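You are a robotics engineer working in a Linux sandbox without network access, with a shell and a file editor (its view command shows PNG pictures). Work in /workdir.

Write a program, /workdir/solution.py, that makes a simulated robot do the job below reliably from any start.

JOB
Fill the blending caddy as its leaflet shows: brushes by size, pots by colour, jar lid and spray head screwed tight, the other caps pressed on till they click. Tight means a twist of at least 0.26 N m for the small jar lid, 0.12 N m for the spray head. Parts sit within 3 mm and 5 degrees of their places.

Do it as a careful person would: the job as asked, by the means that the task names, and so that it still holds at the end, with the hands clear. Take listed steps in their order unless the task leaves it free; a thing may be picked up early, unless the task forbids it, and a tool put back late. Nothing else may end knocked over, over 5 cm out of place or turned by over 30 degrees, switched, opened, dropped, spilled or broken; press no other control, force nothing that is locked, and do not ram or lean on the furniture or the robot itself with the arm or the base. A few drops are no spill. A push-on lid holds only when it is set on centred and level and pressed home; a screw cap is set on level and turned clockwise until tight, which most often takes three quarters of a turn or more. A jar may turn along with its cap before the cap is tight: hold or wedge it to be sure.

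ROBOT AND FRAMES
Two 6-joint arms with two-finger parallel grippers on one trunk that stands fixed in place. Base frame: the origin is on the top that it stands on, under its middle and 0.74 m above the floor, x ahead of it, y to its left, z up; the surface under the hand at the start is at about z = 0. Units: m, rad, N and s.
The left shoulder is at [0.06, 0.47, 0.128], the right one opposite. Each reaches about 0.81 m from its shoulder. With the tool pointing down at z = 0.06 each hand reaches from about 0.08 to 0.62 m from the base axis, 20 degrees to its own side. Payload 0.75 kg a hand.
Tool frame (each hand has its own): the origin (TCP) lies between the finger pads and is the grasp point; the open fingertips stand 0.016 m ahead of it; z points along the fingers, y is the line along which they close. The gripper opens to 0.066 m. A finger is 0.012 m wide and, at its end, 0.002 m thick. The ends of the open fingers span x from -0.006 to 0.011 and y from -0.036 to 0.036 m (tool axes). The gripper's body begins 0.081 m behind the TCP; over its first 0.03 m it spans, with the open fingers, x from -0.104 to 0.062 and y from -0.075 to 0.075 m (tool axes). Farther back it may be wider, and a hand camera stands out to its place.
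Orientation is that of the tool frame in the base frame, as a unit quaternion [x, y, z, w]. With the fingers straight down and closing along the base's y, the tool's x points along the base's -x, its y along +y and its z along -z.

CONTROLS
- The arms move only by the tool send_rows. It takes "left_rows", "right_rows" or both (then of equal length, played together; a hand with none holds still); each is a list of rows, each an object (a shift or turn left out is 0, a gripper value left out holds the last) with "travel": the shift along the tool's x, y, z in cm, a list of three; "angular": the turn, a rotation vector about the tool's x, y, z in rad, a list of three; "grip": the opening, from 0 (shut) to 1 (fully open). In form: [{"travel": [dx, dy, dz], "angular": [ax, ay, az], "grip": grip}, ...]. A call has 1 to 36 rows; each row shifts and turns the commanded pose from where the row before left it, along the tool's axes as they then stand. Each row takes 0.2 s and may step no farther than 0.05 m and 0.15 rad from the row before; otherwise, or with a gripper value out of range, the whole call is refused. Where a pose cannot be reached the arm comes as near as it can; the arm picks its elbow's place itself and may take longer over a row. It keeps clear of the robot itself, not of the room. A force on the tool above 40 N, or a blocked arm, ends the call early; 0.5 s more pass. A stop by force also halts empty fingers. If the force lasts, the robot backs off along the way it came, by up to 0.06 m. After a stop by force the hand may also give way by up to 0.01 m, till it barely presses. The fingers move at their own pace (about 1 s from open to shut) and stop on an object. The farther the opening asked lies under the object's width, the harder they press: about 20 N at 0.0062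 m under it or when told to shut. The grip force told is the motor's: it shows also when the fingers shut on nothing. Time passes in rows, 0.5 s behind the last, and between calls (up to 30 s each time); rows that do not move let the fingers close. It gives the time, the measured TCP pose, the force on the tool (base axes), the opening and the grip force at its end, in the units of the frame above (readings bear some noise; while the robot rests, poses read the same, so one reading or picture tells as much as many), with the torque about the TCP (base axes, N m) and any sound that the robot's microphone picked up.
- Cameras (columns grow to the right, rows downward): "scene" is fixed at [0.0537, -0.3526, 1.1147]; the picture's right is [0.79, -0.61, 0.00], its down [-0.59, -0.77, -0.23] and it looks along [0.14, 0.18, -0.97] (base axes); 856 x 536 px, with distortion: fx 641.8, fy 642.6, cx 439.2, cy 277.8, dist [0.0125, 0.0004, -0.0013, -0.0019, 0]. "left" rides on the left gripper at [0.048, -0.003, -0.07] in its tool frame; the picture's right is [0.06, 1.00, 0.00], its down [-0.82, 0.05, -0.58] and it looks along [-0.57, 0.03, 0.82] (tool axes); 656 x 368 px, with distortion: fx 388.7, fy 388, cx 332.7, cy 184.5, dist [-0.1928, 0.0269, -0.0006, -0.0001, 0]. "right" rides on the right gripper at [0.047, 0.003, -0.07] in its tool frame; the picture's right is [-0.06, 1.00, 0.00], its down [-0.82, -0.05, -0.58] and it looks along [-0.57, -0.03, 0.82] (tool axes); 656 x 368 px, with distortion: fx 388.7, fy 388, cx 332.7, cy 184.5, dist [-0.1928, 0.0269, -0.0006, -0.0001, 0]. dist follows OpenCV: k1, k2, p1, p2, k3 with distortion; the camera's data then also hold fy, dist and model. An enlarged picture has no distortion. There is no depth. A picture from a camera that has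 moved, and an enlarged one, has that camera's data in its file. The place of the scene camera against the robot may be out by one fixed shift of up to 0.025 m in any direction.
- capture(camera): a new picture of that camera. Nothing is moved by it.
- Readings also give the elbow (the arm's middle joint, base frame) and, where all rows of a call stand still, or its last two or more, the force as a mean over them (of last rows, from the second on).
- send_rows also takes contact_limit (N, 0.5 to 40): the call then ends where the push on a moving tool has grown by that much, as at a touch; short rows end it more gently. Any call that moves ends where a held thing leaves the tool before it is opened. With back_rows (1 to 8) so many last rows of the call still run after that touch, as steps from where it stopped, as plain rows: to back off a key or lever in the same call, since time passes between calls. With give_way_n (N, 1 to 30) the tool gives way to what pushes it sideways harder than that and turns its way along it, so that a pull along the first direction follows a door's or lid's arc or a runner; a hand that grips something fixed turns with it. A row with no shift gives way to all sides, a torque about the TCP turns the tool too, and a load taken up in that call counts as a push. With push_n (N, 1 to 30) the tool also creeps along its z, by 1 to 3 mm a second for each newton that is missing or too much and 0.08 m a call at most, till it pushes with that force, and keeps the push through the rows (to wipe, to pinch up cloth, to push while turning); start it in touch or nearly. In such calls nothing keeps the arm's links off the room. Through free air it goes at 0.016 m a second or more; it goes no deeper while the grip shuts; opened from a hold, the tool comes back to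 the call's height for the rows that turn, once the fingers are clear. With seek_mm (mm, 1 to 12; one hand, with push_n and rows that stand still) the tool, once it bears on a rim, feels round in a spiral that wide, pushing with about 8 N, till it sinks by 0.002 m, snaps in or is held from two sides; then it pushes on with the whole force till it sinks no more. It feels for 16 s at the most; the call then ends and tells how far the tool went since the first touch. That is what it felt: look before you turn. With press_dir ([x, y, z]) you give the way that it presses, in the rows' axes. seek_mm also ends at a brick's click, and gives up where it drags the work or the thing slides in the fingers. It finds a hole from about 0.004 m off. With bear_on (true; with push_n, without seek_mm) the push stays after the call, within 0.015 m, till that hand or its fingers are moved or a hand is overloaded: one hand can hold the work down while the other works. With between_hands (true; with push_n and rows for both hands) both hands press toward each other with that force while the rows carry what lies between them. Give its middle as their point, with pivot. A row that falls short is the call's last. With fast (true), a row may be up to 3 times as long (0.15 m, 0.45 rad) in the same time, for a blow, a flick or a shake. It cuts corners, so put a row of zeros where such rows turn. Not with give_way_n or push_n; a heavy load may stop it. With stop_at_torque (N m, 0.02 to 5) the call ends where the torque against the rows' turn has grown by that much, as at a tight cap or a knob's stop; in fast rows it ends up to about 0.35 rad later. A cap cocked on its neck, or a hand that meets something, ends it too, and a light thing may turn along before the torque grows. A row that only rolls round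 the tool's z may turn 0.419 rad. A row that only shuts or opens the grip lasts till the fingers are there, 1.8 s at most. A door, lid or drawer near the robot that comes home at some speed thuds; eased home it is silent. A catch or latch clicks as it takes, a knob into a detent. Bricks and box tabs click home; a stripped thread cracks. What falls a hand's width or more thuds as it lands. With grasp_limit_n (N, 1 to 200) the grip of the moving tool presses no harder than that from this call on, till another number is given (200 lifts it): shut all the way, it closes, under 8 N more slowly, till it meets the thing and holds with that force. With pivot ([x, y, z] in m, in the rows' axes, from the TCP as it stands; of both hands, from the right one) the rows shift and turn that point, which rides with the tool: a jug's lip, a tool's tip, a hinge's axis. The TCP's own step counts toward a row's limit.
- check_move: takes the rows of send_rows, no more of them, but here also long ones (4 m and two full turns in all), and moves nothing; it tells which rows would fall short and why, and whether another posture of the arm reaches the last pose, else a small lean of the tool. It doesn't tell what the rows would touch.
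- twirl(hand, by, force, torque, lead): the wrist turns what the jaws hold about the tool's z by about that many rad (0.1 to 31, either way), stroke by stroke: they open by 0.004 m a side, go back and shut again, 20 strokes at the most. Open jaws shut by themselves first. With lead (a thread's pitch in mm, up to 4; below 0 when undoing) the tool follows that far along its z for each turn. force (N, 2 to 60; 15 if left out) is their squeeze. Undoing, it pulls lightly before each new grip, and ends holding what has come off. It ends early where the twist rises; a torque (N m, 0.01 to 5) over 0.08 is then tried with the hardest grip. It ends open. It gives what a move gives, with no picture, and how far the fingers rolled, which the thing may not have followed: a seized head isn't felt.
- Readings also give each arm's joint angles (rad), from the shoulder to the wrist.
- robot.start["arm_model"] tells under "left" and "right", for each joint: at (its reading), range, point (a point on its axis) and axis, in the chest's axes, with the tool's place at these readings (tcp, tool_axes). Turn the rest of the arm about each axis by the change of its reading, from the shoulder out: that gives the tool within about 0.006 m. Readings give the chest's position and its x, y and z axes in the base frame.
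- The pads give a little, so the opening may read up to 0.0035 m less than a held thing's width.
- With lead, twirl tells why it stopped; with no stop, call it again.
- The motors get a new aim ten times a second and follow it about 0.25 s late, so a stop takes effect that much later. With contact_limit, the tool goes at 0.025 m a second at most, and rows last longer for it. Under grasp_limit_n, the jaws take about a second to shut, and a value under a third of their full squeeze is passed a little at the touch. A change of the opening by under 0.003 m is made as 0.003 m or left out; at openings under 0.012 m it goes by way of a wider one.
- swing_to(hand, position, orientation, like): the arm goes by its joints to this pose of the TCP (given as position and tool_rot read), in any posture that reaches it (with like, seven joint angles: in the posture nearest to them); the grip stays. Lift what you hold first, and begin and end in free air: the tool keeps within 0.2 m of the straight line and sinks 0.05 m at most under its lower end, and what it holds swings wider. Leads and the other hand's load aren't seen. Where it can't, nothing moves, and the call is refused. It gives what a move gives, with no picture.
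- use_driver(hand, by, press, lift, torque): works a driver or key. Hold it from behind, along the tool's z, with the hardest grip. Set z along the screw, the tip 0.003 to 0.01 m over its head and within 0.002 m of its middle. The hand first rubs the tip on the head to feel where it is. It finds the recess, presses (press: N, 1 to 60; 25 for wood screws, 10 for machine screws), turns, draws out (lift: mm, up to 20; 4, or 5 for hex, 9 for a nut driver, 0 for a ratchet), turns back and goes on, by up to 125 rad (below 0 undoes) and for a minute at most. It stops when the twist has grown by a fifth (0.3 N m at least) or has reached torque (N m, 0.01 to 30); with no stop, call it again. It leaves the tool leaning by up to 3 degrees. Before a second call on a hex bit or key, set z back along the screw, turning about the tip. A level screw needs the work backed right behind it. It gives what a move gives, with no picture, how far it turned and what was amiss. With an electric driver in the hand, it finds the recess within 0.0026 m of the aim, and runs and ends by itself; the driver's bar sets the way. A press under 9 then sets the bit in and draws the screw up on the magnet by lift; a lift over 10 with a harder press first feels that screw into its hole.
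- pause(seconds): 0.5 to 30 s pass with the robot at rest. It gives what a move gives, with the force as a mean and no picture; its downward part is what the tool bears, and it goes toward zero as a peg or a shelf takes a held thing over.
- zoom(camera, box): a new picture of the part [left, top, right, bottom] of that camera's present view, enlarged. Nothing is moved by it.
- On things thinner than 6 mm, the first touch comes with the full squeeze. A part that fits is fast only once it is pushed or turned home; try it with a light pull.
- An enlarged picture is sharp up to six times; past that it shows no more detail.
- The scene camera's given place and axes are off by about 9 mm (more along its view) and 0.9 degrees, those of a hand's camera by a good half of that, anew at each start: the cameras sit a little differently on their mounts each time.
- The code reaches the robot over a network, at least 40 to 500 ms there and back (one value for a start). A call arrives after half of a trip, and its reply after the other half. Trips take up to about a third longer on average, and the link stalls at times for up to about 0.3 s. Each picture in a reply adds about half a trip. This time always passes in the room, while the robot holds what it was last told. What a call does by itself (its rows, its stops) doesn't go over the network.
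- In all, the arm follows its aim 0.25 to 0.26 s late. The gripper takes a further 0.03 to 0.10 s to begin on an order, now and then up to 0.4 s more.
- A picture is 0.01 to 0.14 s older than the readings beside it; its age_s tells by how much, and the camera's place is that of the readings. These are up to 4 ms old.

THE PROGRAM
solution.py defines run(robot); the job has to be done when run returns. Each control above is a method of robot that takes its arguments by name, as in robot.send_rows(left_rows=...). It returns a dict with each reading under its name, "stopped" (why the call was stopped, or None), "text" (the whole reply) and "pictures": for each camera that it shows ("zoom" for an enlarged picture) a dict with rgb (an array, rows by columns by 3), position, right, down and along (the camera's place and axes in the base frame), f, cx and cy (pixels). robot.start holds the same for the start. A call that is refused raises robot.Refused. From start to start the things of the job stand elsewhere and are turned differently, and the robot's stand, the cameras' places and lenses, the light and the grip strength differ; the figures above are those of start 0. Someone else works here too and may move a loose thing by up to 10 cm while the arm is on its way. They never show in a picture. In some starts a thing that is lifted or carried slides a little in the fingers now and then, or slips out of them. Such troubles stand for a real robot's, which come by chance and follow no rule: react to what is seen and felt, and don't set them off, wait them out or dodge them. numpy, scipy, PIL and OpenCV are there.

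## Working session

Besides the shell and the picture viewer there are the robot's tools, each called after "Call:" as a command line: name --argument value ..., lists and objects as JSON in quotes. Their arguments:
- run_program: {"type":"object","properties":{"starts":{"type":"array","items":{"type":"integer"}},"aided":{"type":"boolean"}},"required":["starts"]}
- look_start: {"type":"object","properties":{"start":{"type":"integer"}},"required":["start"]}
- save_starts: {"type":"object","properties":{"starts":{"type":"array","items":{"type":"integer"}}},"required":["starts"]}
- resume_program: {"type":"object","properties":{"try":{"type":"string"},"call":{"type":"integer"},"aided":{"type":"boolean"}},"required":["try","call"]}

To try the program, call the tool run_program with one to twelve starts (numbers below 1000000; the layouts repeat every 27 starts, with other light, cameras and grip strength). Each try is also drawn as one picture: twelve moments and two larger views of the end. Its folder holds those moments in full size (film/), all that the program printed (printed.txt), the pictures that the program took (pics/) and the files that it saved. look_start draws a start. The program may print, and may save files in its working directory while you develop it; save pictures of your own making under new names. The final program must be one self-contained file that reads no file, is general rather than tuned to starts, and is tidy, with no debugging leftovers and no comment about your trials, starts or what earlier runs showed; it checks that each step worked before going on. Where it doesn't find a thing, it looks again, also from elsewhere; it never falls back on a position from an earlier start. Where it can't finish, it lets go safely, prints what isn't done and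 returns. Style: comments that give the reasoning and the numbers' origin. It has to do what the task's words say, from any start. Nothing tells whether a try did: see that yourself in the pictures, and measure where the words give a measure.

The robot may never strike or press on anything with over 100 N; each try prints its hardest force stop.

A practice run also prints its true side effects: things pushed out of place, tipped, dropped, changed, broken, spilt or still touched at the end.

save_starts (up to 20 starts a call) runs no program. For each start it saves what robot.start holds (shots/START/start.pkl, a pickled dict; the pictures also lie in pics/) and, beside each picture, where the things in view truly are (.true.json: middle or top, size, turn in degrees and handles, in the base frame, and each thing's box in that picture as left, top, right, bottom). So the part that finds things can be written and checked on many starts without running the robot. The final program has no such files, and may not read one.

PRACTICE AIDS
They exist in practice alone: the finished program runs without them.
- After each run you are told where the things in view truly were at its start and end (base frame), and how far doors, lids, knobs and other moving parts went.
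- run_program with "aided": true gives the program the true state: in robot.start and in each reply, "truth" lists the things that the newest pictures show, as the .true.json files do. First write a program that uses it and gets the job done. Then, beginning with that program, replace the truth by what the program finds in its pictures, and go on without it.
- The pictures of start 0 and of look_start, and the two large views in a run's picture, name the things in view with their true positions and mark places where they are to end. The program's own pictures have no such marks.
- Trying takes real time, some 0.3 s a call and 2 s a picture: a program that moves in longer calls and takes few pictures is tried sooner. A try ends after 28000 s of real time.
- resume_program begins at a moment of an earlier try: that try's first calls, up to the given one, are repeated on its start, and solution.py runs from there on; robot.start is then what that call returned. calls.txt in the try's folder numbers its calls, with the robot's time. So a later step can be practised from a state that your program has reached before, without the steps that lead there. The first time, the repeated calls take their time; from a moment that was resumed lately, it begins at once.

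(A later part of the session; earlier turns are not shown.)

```bash
cd /workdir && ls && wc -l src/*.py dev/*.py && cat src/90_job.py
```

```text
build.py
data
dev
pics
runs
shots
solution.py
src
start0
tmp
   116 src/10_head.py
   319 src/20_arm.py
   262 src/30_view.py
   390 src/40_shapes.py
   167 src/50_space.py
   105 src/60_find.py
   178 src/65_relief.py
   306 src/70_cell.py
   335 src/80_hands.py
   439 src/90_job.py
    31 dev/e1.py
    12 dev/e10.py
    16 dev/e11.py
    45 dev/e12.py
    10 dev/e2.py
    59 dev/e3.py
    31 dev/e4.py
    19 dev/e5.py
    27 dev/e6.py
    23 dev/e7.py
    24 dev/e8.py
    17 dev/e9.py
   105 dev/harness.py
  2724 dev/lib.py
    19 dev/s0.py
    16 dev/t_fake.py
   173 dev/trace.py
  5968 total
# ------------------------------------------------------------------------------------------------
# Seating parts, pressing caps on and screwing them tight
# ------------------------------------------------------------------------------------------------

# Where to try next, around the aim, if a part has landed on a rim. Holes are 1 mm wider than parts.
NUDGES = np.vstack([1.3 * MM * circle(5)[[0, 2, 4, 1, 3]], 2.6 * MM * circle(7)[[0, 3, 6, 2, 5, 1, 4]]])
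# The way of a collar onto a neck whose rim it has landed on: aside and up from there (mm) and its
# tilt (deg). Tipped, one side of it goes down beside the neck, is drawn against it and stood up.
HOOK = np.array([(0, 4, 0), (4.5, 3, 12), (4.5, 1, 12), (4.5, -0.5, 12), (4.5, -2, 12), (2.5, -2, 12), (0.5, -2, 12),
                 (-1.5, -2, 12), (-3.5, -2, 12), (-3.5, -1.5, 8.4), (-3.5, -1.5, 4.8), (-3.5, -1.5, 1.2),
                 (-3.5, -1.5, -2.4), (-3.5, -3.5, -2.4), (0, -4, 0)])
FOOT_HOLD = 4 * MM * Z     # the TCP on a vessel's axis when the fingertips reach 20 mm up from its foot
ROLL = 130 * DEG           # one stroke of the wrist


class Unscrewed(Trouble):
    """A cap has come up without its vessel."""


def downward(force):
    return np.r_[-force * Z, 0, 0, 0]


def clicked(arm):
    return 'snap' in arm.heard or 'click' in arm.heard


class Fitter(Hands):

    def aim(self, arm, seat):
        """One picture shows the held part and the caddy. It gives the tool pose for a seat in it."""
        view = self.picture(arm)
        if self.sight_held(arm, view) < arm.held.bar:
            raise Trouble(f'the {arm.held.name} does not sit in the fingers as it should')
        return self.tool_for(arm, self.sight_caddy(arm, view) @ seat)

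    def press(self, arm, tool):
        """Push a cap down, harder and harder, till it clicks. That takes 8 to 12 N if it is centred."""
        for force in (8, 13, 18):
            if not clicked(arm):
                arm.guide(shift((arm.tool - tool)[2, 3] * Z) @ tool, touching=True, load=downward(force))
        arm.guide(shift((arm.tool - tool)[2, 3] * Z) @ tool, touching=True)
        arm.held.snaps = not clicked(arm)

    def settle(self, arm, tool, touch):
        """Lower the held part till it rests, and tell whether it is in."""
        part = arm.held
        height = self.descend(arm, tool, touch)
        if part.snaps and height < part.gates[-1] + 3 * MM:
            self.press(arm, tool)
            return not part.snaps
        return DEEPEST < height < part.rest

    def tap(self, arm, tool, rim):
        """Lift the held part off a rim and set it down again at a new aim."""
        for pose in (shift((arm.tool - tool)[:3, 3] * [1, 1, 0]) @ tool, tool):
            arm.guide(shift((rim + 5 * MM) * Z) @ pose)
        return self.settle(arm, tool, rim + MM)

    def hook(self, arm, tool, rim):
        """Work the spray head's collar over the neck, from a side on which there is room to tip it."""
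        base, sides = shift(rim * Z) @ tool, circle(8)[:, None]
        aside, up, tilt = HOOK.T[..., None]
        lips = (base @ arm.grasp)[:3, 3] + 10.5 * MM * sides    # the collar's inner radius
        tilts = twist(tilt * DEG * np.dstack([np.cross(Z, sides), 0 * sides]))
        ways = shift((aside * sides + up * Z) * MM) @ about(lips, tilts) @ base
        space = Space(arm, self.obstacles(arm, self.parts[arm.held.vessel]), arm.opening)
        room = space.room(arm.angles_for(ways)).min(1)
        way = ways[np.argmax(np.minimum(room, 6 * MM) + self.random.uniform(0, 2 * MM, len(room)))]
        if room.max() > 0:
            arm.follow(arm.line(*way[:2]), speed=0.5, free=False)
            for pose, angle in zip(way[2:], tilt[2:, 0]):
                arm.guide(pose, touching=angle < 6)
        return self.settle(arm, tool, rim)

    def work_in(self, arm, tool):
        """Get the held part off the rim that it has landed on, and in. It tells whether that worked."""
        part, rim = arm.held, (arm.tool - tool)[2, 3]
        if not 0 < rim < part.gates[0] + 4 * MM:
            return False
        if rim < part.gates[-1] + 4 * MM and part.shape is SPRAY_HEAD:
            return any(self.hook(arm, shift(nudge) @ tool, rim) for nudge in (0 * Z, 0 * Z, *NUDGES[:5]))
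        if rim < part.gates[-1] + 4 * MM and (part.snaps or part.vessel):
            # Feeling round for the way in overshoots about as far as it had to go.
            arm.seek()
            tool = shift((arm.tool - tool)[:3, 3] * [0.5, 0.5, 0]) @ tool
            return self.settle(arm, tool, (arm.tool - tool)[2, 3])
        # Anything taller than a cap would swing in the fingers under that much force.
        return any(self.tap(arm, shift(nudge) @ tool, rim) for nudge in NUDGES)

    def insert(self, arm, seat):
        """Lower the held part through its gates. If it does not go in, raise it and aim afresh."""
        part, arm.heard = arm.held, ''
        doubt = 5 * MM if isinstance(part.shape, Brush) else MM    # how well its lower end is known
        for _ in range(3):
            tool = self.aim(arm, seat)
            if self.settle(arm, tool, part.gates[0] + doubt) or self.work_in(arm, tool):
                return
            arm.follow(arm.line(shift((part.gates[0] + LIFT) * Z) @ tool), speed=0.5)
        raise Trouble(f'the {part.name} does not go in')

    def stand_up(self, arm):
        """Set a brush plumb that was taken in its socket. Within a degree, it stays so on its flat tip.
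        Several pictures have told how it leant, so the hand moves by just that."""
        tool = self.tool_for(arm, arm.bias @ self.seat_of(arm.held))
        raised = shift(3 * MM * Z) @ np.array([arm.tool, tool])
        steps = np.linspace(0, 1, 6)[:, None] * untwist(inverse(raised[0] @ arm.grasp) @ raised[1] @ arm.grasp)
        arm.follow(arm.line(*raised[0] @ arm.grasp @ twist(steps) @ inverse(arm.grasp)), speed=0.4, free=False)
        for _ in range(3):
            arm.guide(raised[1])
        if not self.settle(arm, tool, 2 * MM):
            raise Trouble(f'the {arm.held.name} finds no floor in its socket')

    def put_down(self, arm, stop):
        if not self.over_seat(arm.held, stop):
            return super().put_down(arm, stop)
        seat = inverse(self.caddy) @ stop
        self.carry(arm, stop)
        self.insert(arm, seat)
        self.release(arm, self.caddy @ seat)

    def run_down(self, arm):
        """Turn a cap clockwise on a vessel in its well, pressing lightly, stroke by stroke."""
        cap, base = arm.held, arm.tool
        centre, middle = (base @ arm.grasp)[:3, 3], 24
        turns = np.arange(-middle, middle + 1) * 5 * DEG
        angles = arm.angles_for(about(centre, turn(2, turns)) @ base)
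        opening = arm.hold.width + 10 * MM
        free = Space(arm, self.obstacles(arm, self.parts[cap.vessel]), opening).room(angles) > 4 * MM
        smooth = abs(np.diff(angles, axis=0)).max(1) < 0.3
        first = middle + int(np.cumprod(free[middle + 1:] & smooth[middle:]).sum())
        last = middle - int(np.cumprod(free[middle - 1::-1] & smooth[middle - 1::-1]).sum())
        if first - last < 4:
            raise Trouble(f'there is no room to turn the {cap.name}')
        at, turned, sunk = middle, 0, 0
        thread = max(centre[2] - self.seat_of(cap)[2, 3], 0)    # if the hand sinks more, it has slid down the cap

        def poses(indices):
            return shift(sunk * Z) @ about(centre, turn(2, turns[indices])) @ base

        # By 330 degrees the thread has surely taken, and the vessel begins to turn along.
        while turned < 330 * DEG:
            if at > last:
                arm.follow(arm.line(*poses(np.arange(at, last - 1, -1))), speed=0.5, free=False, load=downward(7))
                turned, sunk = turned + turns[at] - turns[last], max((arm.tool - base)[2, 3], -thread)
                arm.guide(poses(last), touching=True)
            at = first if turned < 330 * DEG else middle
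            arm.grip(opening)
            arm.follow(arm.line(*poses(np.arange(last, at + 1))))
            arm.guide(poses(at))
            arm.guide(poses(at))
            arm.grip(0)
            if not arm.holds_its_width():
                raise Trouble(f'the fingers lost the {cap.name}')

    @contextlib.contextmanager
    def joined(self, arm):
        """Take the held cap and its vessel for one part. If the other hand then finds no vessel
        under the cap, the thread has not taken, and they are two again."""
        cap, hold, grasp, origin = arm.held, arm.hold, arm.grasp, arm.origin
        if not cap.vessel:
            yield
            return
        vessel, apart, lower = self.parts[cap.vessel], dict(vars(cap)), shift(-CAPPED[cap.shape].height * Z)
        cap.join(vessel)
        arm.hold, arm.origin, vessel.pose = hold.at(inverse(lower) @ hold.pose), vessel.pose, None
        arm.first_grasp = arm.grasp = grasp @ lower
        try:
            yield
        except Unscrewed:
            vars(cap).update(apart)
            arm.hold, arm.first_grasp, arm.grasp, arm.origin = hold, grasp, grasp, origin
            vessel.pose, vessel.lost, vessel.seated = self.seat_of(vessel), True, False
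            raise

    def meeting(self, arm, helper):
        """Postures in which one hand holds a vessel about level and the other is ready to take its foot."""
        side = np.sign(helper.shoulder[1, 3])
        x, y, z, yaw, tilt, spin = grid([0.3, 0.36, 0.42], [-0.04, 0.04], [0.26, 0.33], [-20, 0, 20],
                                        [80, 90, 100], np.arange(12) * 30).T
        vessels = shift(np.c_[x, y, z]) @ turn(2, yaw * DEG) @ turn(0, side * tilt * DEG) @ turn(2, spin * DEG)
        holding = arm.angles_for(vessels @ inverse(arm.grasp))
        # The helper's wrist rolls round the vessel's axis, so any roll will do to begin with.
        ready = solve_angles(inverse(helper.base) @ vessels @ shift(FOOT_HOLD - BACK_OFF * Z))
        ready[:, 5] = -ROLL / 2
        with self.imagined(parked=helper):
            room = self.space(arm).room(holding)
        with self.imagined(parked=arm):
            stroke = ready[:, None] + np.linspace(0, ROLL, 5)[:, None] * np.eye(6)[5]
            room = np.minimum(room, self.space(helper, FULL_OPENING).room(stroke).min(1))
        merit = np.where(room > 0.015, arm.ease(holding) + helper.ease(ready) + np.minimum(ready[:, 4], 0.8)
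                         - 0.5 * span(holding, arm.angles), -9)
        best = merit.argmax()
        if merit[best] == -9:
            raise Trouble('there is no room for the hands to meet')
        return holding[best], ready[best]

    def sight_foot(self, helper, vessel, pose):
        """The two arms disagree by up to 5 mm, so the helper looks for itself."""
        fit = Fit([self.picture(helper)], vessel.shape, pose, [0.004, 0.004, 1e-4, 3 * MM, 3 * MM, 2 * MM],
                  (25, 14, 9, 5, 3, 2))
        return fit.pose if fit.share > 0.4 else pose

    def centre_on_foot(self, helper, pose):
        """Put the open fingers round the foot of a vessel, along its axis."""
        now = helper.tool
        tool = shift(spot(pose, FOOT_HOLD) - now[:3, 3]) @ about(now[:3, 3], swing(now[:3, 2], pose[:3, 2])) @ now
        tool = tool @ shift(-MM * X)    # a little toward the middle of the pads
        if length((tool - now)[:3, 3]) > 0.02:
            helper.follow(helper.line(tool @ shift(-0.03 * Z), tool @ shift(-6 * MM * Z)), speed=0.7)
            helper.guide(tool @ shift(-3 * MM * Z))
        helper.guide(tool)
        helper.guide(tool)

    def twist_tight(self, arm, helper):
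        """Roll the held vessel against its cap in steps. It tells the greatest lasting twist.

        The moment read includes the wrist's friction, which is measured with open fingers first.
        A running thread bumps every 30 degrees, so only a twist that lasts that long counts.
        """
        vessel, lasting = arm.held, [0]
        pose = self.sight_foot(helper, vessel, arm.tool @ arm.grasp)
        helper.hold = Hold(helper, None, vessel.shape.foot, FULL_OPENING)
        self.centre_on_foot(helper, pose)
        for _ in range(6):
            pose = self.sight_foot(helper, vessel, pose)
            self.centre_on_foot(helper, pose)
            friction = np.mean([helper.roll(0.06) for _ in range(3)][1:])
            helper.grip(0)
            if not helper.holds_its_width():
                raise (Unscrewed if helper.opening < 6 * MM else Trouble)(f'the {helper.name} hand found no foot to hold')
            twists, done = [0, 0], False
            while helper.readings[5] < ROLL / 2 and not done:
                twists.append(helper.roll(0.13) - friction)
                lasting.append(max(np.median(twists[-4:]), min(twists[-2:]) - 0.05))
                # From about 0.15 N m over the twist asked, the cap rolls out of the other hand.
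                done = lasting[-1] > vessel.tight + 0.09 or np.sum(np.array(lasting) > vessel.tight + 0.04) > 5
            helper.roll(-0.03)
            if done:
                break
            helper.grip(FULL_OPENING)
            helper.roll(-ROLL / 2 - helper.readings[5])
        self.back_off(helper)
        return max(lasting)

    def tighten(self, arm):
        """A vessel turns along in its well long before its cap is tight. So it is lifted out by
        the cap, the other hand takes its foot and twists it tight, and it is put back."""
        helper, vessel = self.other(arm), arm.held
        arm.follow(arm.line(shift((CADDY.TOP - CADDY.FLOOR + LIFT) * Z) @ arm.tool), speed=0.5)
        with self.joined(arm):
            self.sight_held(arm, self.picture(arm))
            holding, ready = self.meeting(arm, helper)
            self.go(arm, holding)
            self.go(helper, ready, FULL_OPENING)
            # The twist read is up to a fifth too high.
            if self.twist_tight(arm, helper) < 1.2 * vessel.tight:
                raise Trouble(f'the {vessel.name} does not get tight')
        vessel.tight = 0
        self.park(helper)
        self.carry(arm, self.seat_of(vessel))
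        self.insert(arm, vessel.seat)


# ------------------------------------------------------------------------------------------------
# The job
# ------------------------------------------------------------------------------------------------

ATTEMPTS = 8


class Job(Fitter):

    def is_home(self, part):
        """Whether a part is done with and in its seat, as near as one picture tells (about 2 mm)."""
        off = inverse(self.seat_of(part)) @ part.pose
        facing = np.cos(heading(off[:3, 0]) - part.shape.spins).max()
        return (not part.tight and not part.snaps and length(off[:3, 3]) < 6 * MM
                and min(off[2, 2], facing) > np.cos(8 * DEG))

    def askew(self, part):
        """A brush can topple by 3 degrees in its socket, which takes its middle 4 mm aside. The
        limits leave room for what the pictures miss of the 3 mm and 5 degrees allowed."""
        off = inverse(self.seat_of(part)) @ part.pose
        return isinstance(part.shape, Brush) and (
            length(spot(off, part.shape.top / 2 * Z)[:2]) > 2.4 * MM or abs(off[0, 0]) < np.cos(3.8 * DEG))

    def sight_seated(self, views, part):
        """Measure a part in its seat. A brush may have turned there."""
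        spins = yaws(30, 180) if isinstance(part.shape, Brush) else [np.eye(4)]
        fits = [Fit(views, part.shape, part.pose @ spin, [0.025, 0.025, 0.1, 2 * MM, 2 * MM, MM], (12, 8, 5, 3, 2),
                    self.things(part), part.pose @ spin @ shift(part.shape.top / 3 * Z)) for spin in spins]
        fit = max(fits, key=lambda fit: fit.share + 0.05 * (fit is fits[0]))
        part.lost = len(fit.hits) > 10 and merit_of(fit, views, part, 0.9) < part.bar
        if not part.lost:
            part.pose = fit.pose

    def inspect(self, parts, count):
        """Measure parts in the caddy in pictures from several sides."""
        views = self.look_round(parts, count)
        if not views:
            raise Trouble('no camera gets a view of the caddy')
        fit = self.fit_caddy(views, self.caddy)
        if fit.count > 50 and fit.share > 0.4:
            self.move_caddy(fit.pose)
        for part in parts:
            self.sight_seated(views, part)

    def place(self, part):
        """Bring a part into its seat, make it fast, and look whether it stays there."""
        arm, brush = self.fetch(part), isinstance(part.shape, Brush)
        # What is taken in its seat isn't pulled out: a cap may be half fast, and a brush only needs righting.
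        inside = self.over_seat(part, arm.origin)
        if not inside:
            self.lift(arm)
            self.carry(arm, self.seat_of(part))
        if inside and brush:
            self.stand_up(arm)
        else:
            self.insert(arm, part.seat)
        if part.vessel:
            self.run_down(arm)
        if part.tight:
            self.tighten(arm)
        self.release(arm, self.seat_of(part))
        if brush:
            self.inspect([part], 3)
        else:
            self.sight_seated([self.picture(arm)], part)
        if part.lost or not brush and not self.is_home(part):
            part.lost = True
            raise Trouble(f'the {part.name} is not seen in its seat')

    def install(self, part):
        if not self.is_home(part):
            self.place(part)
        while self.askew(part) and part.touch_ups:
            part.touch_ups -= 1
            self.place(part)
        part.seated = self.is_home(part)

    def stage(self, part):
        """The brushes will stand 0.2 m high. What they would cut off is moved out beforehand."""
        with self.imagined(self.later(part)):
            late = self.best_take(part)
        if len(part.shape.rests) and late < EASY and self.best_take(part) > late + 0.3:
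            self.relay(part, *self.plan_relay(part))

    def recover(self):
        """After trouble, find out what the hands hold, and free them."""
        for arm in self.arms:
            if arm.hold is not None:
                arm.take_hold()
            if arm.held is not None and not arm.holds_its_width():
                part, pose = arm.held, arm.tool @ arm.grasp
                part.pose = pose if self.over_seat(part, pose) else shift(pose[:3, 3] * [1, 1, 0]) @ part.shape.attitudes[0]
                part.lost, arm.held = True, None
            if arm.held is None and arm.hold is not None:
                self.back_off(arm)
        for arm in self.arms:
            if arm.held is not None:
                with contextlib.suppress(Trouble):
                    self.lift(arm)
                self.park(self.other(arm))
                self.set_aside(arm)

    def attempt(self, step, part):
        """Try a step with a part, and tell whether it went without trouble."""
        try:
            if self.jostled:
                self.find_caddy()
            if part.lost:
                self.search(part)
            step(part)
            return True
        except (Trouble, self.robot.Refused) as trouble:
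            print(f'Trouble: {trouble}.')
            # If a poor look raised a false alarm, it must not do so for ever.
            self.jostled, part.bar = True, 0.7 * part.bar
            self.free_hands()
            return False

    def free_hands(self):
        for _ in range(ATTEMPTS):
            try:
                return self.recover()
            except (Trouble, self.robot.Refused) as trouble:
                print(f'Trouble: {trouble}.')
        raise Trouble('the hands cannot be freed')

    def to_do(self):
        return [part for part in self.parts.values() if not part.seated]

    def prepare(self):
        self.calibrate()
        self.take_stock()
        for part in self.parts.values():
            if part.lost:
                self.search(part)

    def look_again(self):
        """Later work may have shaken a brush or knocked a part. It tells whether all is still as it was left."""
        parts = [part for part in self.parts.values() if part.pose is not None]
        self.inspect(parts, 6)
        for part in parts:
            part.seated = not (part.lost or not self.is_home(part) or self.askew(part) and part.touch_ups)
        return not self.to_do()

    def fill(self):
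        for part in self.to_do():
            any(self.attempt(self.stage, part) for _ in range(3))
        attempts = collections.Counter()
        for last in (False, False, True):
            while self.to_do():
                part = self.to_do()[0]
                if attempts[part] == ATTEMPTS:
                    raise Trouble(f'{ATTEMPTS} attempts with the {part.name} have failed')
                attempts[part] += 1
                self.attempt(self.install, part)
            if last or self.look_again():
                return

    def withdraw(self):
        """Leave both hands clear."""
        for arm in self.arms:
            with contextlib.suppress(Trouble, self.robot.Refused):
                self.park(arm)


def run(robot):
    job = Job(robot)
    try:
        job.prepare()
        job.fill()
    except (Trouble, robot.Refused) as trouble:
        print(f'Giving up: {trouble}.')
    job.withdraw()
    missing = [part.name for part in job.to_do()]
    print('Not done: ' + ', '.join(missing) + '.' if missing else 'The caddy is filled.')
```

```bash
cd /workdir && cat src/80_hands.py
```

```text
# ------------------------------------------------------------------------------------------------
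# Choosing how to hold a part and where to put it meanwhile
# ------------------------------------------------------------------------------------------------

BACK_OFF = 55 * MM          # from here the hand camera shows a part whole, between the open fingers
LIFT = 35 * MM              # how far a part is raised over what it stood on or in, before it travels
GAPS = 7 * MM, 4 * MM, 2.5 * MM    # between each open finger and the part: as a rule, and in tight places
EASY = 4                    # the merit of an access with some 5 mm of room, well within reach


class Hold:
    """How an arm holds a part: the tool's pose in the part's frame (while planning, a stack of
    them), the width between the pads, and how far the fingers open for it."""

    def __init__(self, arm, pose, width, gap, cost=0):
        self.arm, self.pose, self.width, self.gap, self.cost = arm, pose, width, gap, cost
        self.opening = min(width + 2 * gap, FULL_OPENING)

    def at(self, pose):
        return Hold(self.arm, pose, self.width, self.gap)


class Move:
    """A hold that suits both ends of a part's way, with the merit of each and the arm's ease at the goal."""

    def __init__(self, hold, take, leave, ease):
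        self.hold, self.take, self.leave, self.ease = hold, take, leave, ease


def with_stroke(merit):
    """The merit of each spin for a screw cap, which needs room to be turned from there."""
    stroke = sum(np.cumprod([np.roll(merit > 0, way * step, -1) for step in (1, 2, 3, 4)], 0).sum(0) for way in (-1, 1))
    return np.where((merit > 0) & (stroke > 1), merit + 0.4 * stroke, -9)


class Planner(Workplace):

    def seat_of(self, part):
        return self.caddy @ part.seat

    def over_seat(self, part, pose):
        return length((pose - self.seat_of(part))[:2, 3]) < 6 * MM and pose[2, 2] > 0.99

    def lift_for(self, part, pose):
        """How far straight up a part has to go from a pose: out of its seat, or out of the block."""
        return LIFT + (part.gates[0] if self.over_seat(part, pose) else -part.shape.bottom * max(pose[2, 2], 0))

    def later(self, part):
        """Where the parts before this one will be when its turn has come."""
        earlier = itertools.takewhile(lambda other: other is not part, self.parts.values())
        return {other: self.seat_of(other) for other in earlier if not other.seated}

    def access(self, part, hold, pose):
        """How good it is to take or leave a part at a pose (under 0: impossible), for each of its
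        spins, and the postures there: backed off along the fingers, at the part, and raised."""
        arm, lift = hold.arm, self.lift_for(part, pose)
        tools = pose @ turn(2, part.shape.spins) @ hold.pose[..., None, :, :]
        stations = np.stack([tools @ shift(-BACK_OFF * Z), tools @ shift(-BACK_OFF / 2 * Z), tools,
                             shift(lift / 2 * Z) @ tools, shift(lift * Z) @ tools], -3)
        angles = arm.angles_for(stations)
        angles[~(abs(np.diff(angles, axis=-2)).max((-2, -1)) < 0.45)] = np.nan
        with self.imagined(parked=self.other(arm)):
            space = Space(arm, self.obstacles(arm, part), hold.opening)
        room = space.room(angles[..., 2, :], floor=False)
        room[room > MM] = space.room(angles[room > MM], floor=False).min(-1)
        lean = np.arccos(np.clip(-tools[..., 2, 2], -1, 1))
        off_centre = length(spot(hold.pose, PAD)[..., None, :2])
        merit = (2 + np.minimum(room / 0.012, 1) + np.minimum(room / 0.004, 1) + arm.ease(angles).min(-1)
                 - 0.5 * lean ** 2 - off_centre / 0.08 - hold.cost)
        return np.where(room > MM, merit, -9), angles[..., ::2, :]

    def takes(self, part, seating=False):
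        """The holds in which a part can be taken from where it is, each with its access. Only a
        shape's first kind of hold is firm enough for seating it."""
        found = []
        for arm, (kind, (poses, width)) in itertools.product(self.arms, enumerate(part.shape.holds[:1 if seating else None])):
            for rank, gap in enumerate(GAPS):
                hold = Hold(arm, poses, width, gap, 0.6 * (kind > 0) + 0.4 * rank)
                merit, angles = self.access(part, hold, part.pose)
                usable = merit.max(1) > 0
                if usable.any():
                    hold.pose = poses[usable]
                    found.append((hold, merit[usable], angles[usable]))
                if merit.max() > EASY:
                    break
        return found

    def best_take(self, part):
        return max([merit.max() for _, merit, _ in self.takes(part)], default=0)

    def plan(self, part, takes, goal):
        """The best move of a part to a goal in one of these holds, or None."""
        ranked = []
        for hold, take, here in takes:
            arm = hold.arm
            leave, there = self.access(part, hold, goal)
            worth = with_stroke(leave) if part.vessel and self.over_seat(part, goal) else leave
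            # A hold is worth more if the camera sees the part's lower end in it and looks down, though
            # not right along a vessel, whose foot it would hide.
            arm.lens.pose, cameras = arm.mount, hold.pose @ arm.mount
            rows = arm.lens.pixels(spot(inverse(hold.pose), part.shape.bottom * Z))[0][:, 1]
            sight = (1.5 * (abs(rows / arm.lens.size[1] - 0.5) < 0.45) - 0.5 * cameras[:, 2, 2]
                     - 0.7 * (part.shape in VESSELS) * (length(cameras[:, :2, 3]) < 0.04))
            merit = (take[:, :, None] + worth[:, None] + sight[:, None, None] - 0.3 * span(here[:, :, None, 0], arm.angles)
                     - 0.8 * span(here[:, :, None, 2], there[:, None, :, 2]))
            merit = np.where((take[:, :, None] > 0) & (worth[:, None] > 0), merit, 0)
            for which, first, second in zip(*np.unravel_index(np.argsort(-merit, None)[:3], merit.shape)):
                if merit[which, first, second] > 0:
                    move = Move(hold.at(turn(2, part.shape.spins[first]) @ hold.pose[which]), take[which, first],
                                leave[which, second], arm.ease(there[which, second, 1]))
                    ranked.append((merit[which, first, second], move, here[which, first, 2], there[which, second, 2]))
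        for _, move, start, end in sorted(ranked, key=lambda one: -one[0])[:4]:
            arm = move.hold.arm
            with self.imagined(parked=self.other(arm)), contextlib.suppress(Trouble):
                self.laden_space(part, move.hold, inverse(move.hold.pose), part.pose).route(start, end)
                return move
        return None

    def stopovers(self, part, near):
        """The poses at free places on the table, the most promising place first: within easy reach
        of the right arm, which the caddy is nearer to, and of the arm that is near."""
        with self.imagined(self.later(part)):
            solids = self.furniture() + self.things(part)
        solids += self.things(part)
        places = grid(np.arange(0.04, 0.56, 0.01), np.arange(-0.5, 0.2, 0.01), [0])
        free = np.min([solid.distance(places + 0.01 * Z) for solid in solids]
                      + [cKDTree(self.clutter).query(places[:, :2])[0] - 0.01], 0) - part.shape.radius
        tall = np.min([solid.distance(places + 0.15 * Z) for solid in solids], 0)
        right, other = (length(places - arm.shoulder[:3, 3]) for arm in (self.right, near))
        merit = (np.minimum(free, 0.05) + 0.3 * np.minimum(tall, 0.16) - 0.2 * np.maximum(right - 0.5, 0)
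                 - 0.2 * np.maximum(other - 0.52, 0) - np.maximum(0.27 - right, 0))
        merit[free < 0.012 - 0.7 * part.shape.bottom] = -9
        for _ in range(10):
            best = merit.argmax()
            if merit[best] > -9:
                merit[length(places - places[best]) < 0.04] = -9
                yield shift(places[best]) @ part.shape.rests

    def plan_relay(self, part):
        """A move to a pose from which a part can be taken to its seat when its turn has come, and that pose."""
        takes, found = self.takes(part), []
        if not takes:
            raise Trouble(f'neither hand can get at the {part.name}')
        near = max(takes, key=lambda take: take[1].max())[0].arm
        # A brush's stopover is its own socket, in which it is then turned.
        places = [self.seat_of(part) @ yaws(15, 180)[1:]] if isinstance(part.shape, Brush) else self.stopovers(part, near)
        for count, stops in enumerate(places):
            for stop in stops:
                move = self.plan(part, takes, stop)
                if move is None:
                    continue
                with self.imagined({**self.later(part), part: stop}):
                    onward = self.plan(part, self.takes(part, True), self.seat_of(part))
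                if onward is not None:
                    lacking = np.maximum([min(EASY, move.take) - move.leave, EASY - onward.take, 0.5 - onward.ease], 0).sum()
                    found.append((lacking, move, stop))
                    if not lacking:
                        return move, stop
            if found and count >= 2:
                break
        if not found:
            raise Trouble(f'there is no way to bring the {part.name} within reach')
        return min(found, key=lambda one: one[0])[1:]


# ------------------------------------------------------------------------------------------------
# Taking a part and putting it down
# ------------------------------------------------------------------------------------------------

RESTING = 2.5 * MM      # in free air the hand lags by 2.2 mm at most; at this lag it presses with some 4 N
DEEPEST = -9 * MM       # lower than this under its goal, the fingers would meet what the part should


def pinched(grasp, hold):
    """The fingers push a part to their middle and square to them; it can only slide and swing."""
    slip = untwist(shift(-PAD) @ grasp @ hold @ shift(PAD)) * [0, 1, 0, 1, 0, 1]
    return shift(PAD) @ twist(slip) @ shift(-PAD) @ inverse(hold)


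class Hands(Planner):

    def sight_part(self, view, part):
        """Measure a part afresh. It rests on something, so its height and tilt are nearly known."""
        shape = part.shape
        frame, spread = resting_freedom(shape, part.pose)
        slides = np.arange(-12, 13, 1.5) * MM
        yaws = [0] if part.pose[2, 2] > 0.99 and shape is not BRIDGE else slides[::2] / shape.reach
        fit = fit_around([view], shape, part.pose, frame, grid([0], [0], yaws, slides, slides, [0]), spread,
                         self.things(part))
        if merit_of(fit, [view], part, 0.9) < part.bar:
            part.lost = True
            raise Trouble(f'the {part.name} is not where it was')
        return fit.pose

    def take(self, part, hold):
        """Look at a part from close by, and shut the fingers on it."""
        arm = hold.arm
        if len(part.shape.spins) > 2:
            # A round part has no front, so its y may as well be the line that the fingers close along.
            spin = turn(2, heading(hold.pose[:3, 1]) - np.pi / 2)
            part.pose, hold = part.pose @ spin, hold.at(inverse(spin) @ hold.pose)
        self.park(self.other(arm))
        self.go(arm, arm.angles_for(part.pose @ hold.pose @ shift(-BACK_OFF * Z)), hold.opening)
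        seen = self.sight_part(self.picture(arm), part)
        part.pose, arm.hold, arm.bias = seen, hold, seen @ inverse(part.pose)
        tool = part.pose @ hold.pose
        arm.follow(arm.line(tool @ shift(-0.03 * Z), tool @ shift(-9 * MM * Z)), speed=0.7)
        for back in (6, 3, 0, 0, 0):
            arm.guide(tool @ shift(-back * MM * Z))
            if not back and length((arm.tool - tool)[:3, 3]) < 1.3 * MM:
                break
        arm.grip(0)
        if not arm.holds_its_width():
            part.lost = True
            raise Trouble(f'the fingers closed to {arm.opening / MM:.0f} mm on the {part.name}')
        arm.held, arm.grasp = part, pinched(inverse(arm.tool) @ part.pose, hold.pose)
        arm.first_grasp, arm.origin, part.pose = arm.grasp, part.pose, None
        return arm

    def lift(self, arm):
        """Raise the held part straight up, and the last 20 mm of the way to where it has most room."""
        height = self.lift_for(arm.held, arm.tool @ arm.grasp)
        ends = shift(height * Z + 0.012 * np.vstack([0 * Z, circle(8)])) @ arm.tool
        best = np.minimum(self.space(arm).room(arm.angles_for(ends)), 0.008).argmax()
        arm.follow(arm.line(shift((height - 0.02) * Z) @ arm.tool, ends[best]), speed=0.6)

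    def sight_held(self, arm, view):
        """Measure how a part sits in the fingers. It may have slid or swung, but not toward a finger.
        It tells the share of its edges that were found."""
        shape = arm.held.shape
        if shape is OVERCAP:
            shape = Squeezed(shape, min((arm.opening + 0.5 * MM) / arm.hold.width, 1))
        slides, swings = np.arange(-9, 10, 1.5) * MM, np.arange(-24, 25, 2) * (1.8 if shape is BRIDGE else 1) * DEG
        fit = fit_around([view], shape, view.tool @ arm.first_grasp, view.tool @ shift(PAD),
                         grid([0], swings, [0], slides, [0], slides),
                         np.r_[np.minimum([0.015, 0.025, 0.015], MM / arm.held.shape.reach), MM, 0.4 * MM, MM])
        arm.grasp = inverse(view.tool) @ fit.pose
        return fit.share

    def sight_caddy(self, arm, view):
        """The caddy as seen from where the hand is, which also takes out what calibration left.
        A picture that shows little of it is good for this place only."""
        fit = Fit([view], CADDY, self.caddy, [1e-4, 1e-4, 0.004, 1.2 * MM, 1.2 * MM, 0.4 * MM], (6, 4, 3, 2),
                  self.things(CADDY) + arm.cargo(), shift(view.tool[:3, 3] * [1, 1, 0]))
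        if len(fit.hits) > 30 and fit.share < 1.5 * arm.held.bar:
            raise Trouble('the caddy is not where it was')
        if fit.count > 35:
            self.move_caddy(fit.pose)
        return fit.pose if fit.count > 15 else self.caddy

    def tool_for(self, arm, goal):
        """The tool pose, nearest to the present one, at which the held part is at the goal."""
        shape, now = arm.held.shape, arm.tool @ arm.grasp
        if len(shape.spins) > 2:
            goal = shift(goal[:3, 3] - now[:3, 3]) @ about(now[:3, 3], swing(now[:3, 2], goal[:3, 2])) @ now
        else:
            goals = goal @ turn(2, shape.spins)
            goal = goals[np.argmax(goals[:, :3, 0] @ now[:3, 0])]
        return goal @ inverse(arm.grasp)

    def carry(self, arm, goal):
        """Bring the held part over its goal."""
        merit, angles = self.access(arm.held, arm.hold.at(inverse(arm.grasp)), goal)
        if merit.max() < 0:
            merit, angles = self.access(arm.held, arm.hold, goal)
        if merit.max() < 0:
            raise Trouble(f'the {arm.held.name} cannot be put down as it is held')
        worth = np.maximum(merit, with_stroke(merit)) if arm.held.vessel else merit
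        self.go(arm, angles[np.argmax(np.where(merit > 0, worth - 0.8 * span(angles[:, 2], arm.angles), -99)), 2])

    def descend(self, arm, tool, touch):
        """Lower the held part in short steps till it rests on something, which it may from the height
        touch on. It tells how high over its goal it has stayed; at DEEPEST it has met nothing."""
        start = min(arm.tool[2, 3] - tool[2, 3], touch + 8 * MM)
        way = arm.line(shift(start * Z) @ tool)
        if span(way[0], way[-1]) > 6 * MM:
            arm.follow(way, speed=0.5, free=False)
        height, lag = start, 0
        while height > DEEPEST - RESTING:
            height -= MM if height < touch and lag > RESTING / 2 else 2 * MM
            lag = arm.guide(shift(height * Z) @ tool, touching=height < touch)
            if height < touch and lag > RESTING:
                arm.guide(shift((height + lag) * Z) @ tool, touching=True)
                return height + lag
        return DEEPEST

    def back_off(self, arm):
        """Open the fingers and draw them back, as far as there is room."""
        arm.grip(arm.hold.opening)
        arm.hold = None
        tools = arm.tool @ shift(-np.linspace(0, BACK_OFF, 12)[:, None] * Z)
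        room = self.space(arm).room(arm.angles_for(tools), floor=False)
        count = np.cumprod(room > np.clip(room[0], -0.02, 0) - 3 * MM).sum()
        if count > 1:
            arm.follow(arm.line(tools[count - 1]), speed=0.7)

    def release(self, arm, pose):
        arm.held.pose, arm.held = pose, None
        self.back_off(arm)

    def put_down(self, arm, stop):
        self.carry(arm, stop)
        self.sight_held(arm, self.picture(arm))
        self.descend(arm, self.tool_for(arm, stop), 4 * MM)
        self.release(arm, stop)

    def set_aside(self, arm):
        """Put the held part on the table, or failing that, back where it came from."""
        part, hold = arm.held, arm.hold.at(inverse(arm.grasp))
        stops = itertools.chain.from_iterable(self.stopovers(part, arm))
        self.put_down(arm, next((stop for stop in stops if self.access(part, hold, stop)[0].max() > 0), arm.origin))

    def relay(self, part, move, stop):
        arm = self.take(part, move.hold)
        self.lift(arm)
        self.put_down(arm, stop)

    def fetch(self, part):
        """Take a part in a hold that it can be seated in, by way of a stopover if need be. With the
        arm nearly stretched, its aim scatters too much for the caddy's holes."""
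        move = self.plan(part, self.takes(part, True), self.seat_of(part))
        if move is None or move.ease < 0.5 and len(part.shape.rests):
            try:
                relay = self.plan_relay(part)
            except Trouble:
                if move is None:
                    raise
            else:
                self.relay(part, *relay)
                move = self.plan(part, self.takes(part, True), self.seat_of(part))
        if move is None:
            raise Trouble(f'the {part.name} cannot be brought to its place')
        return self.take(part, move.hold)
```

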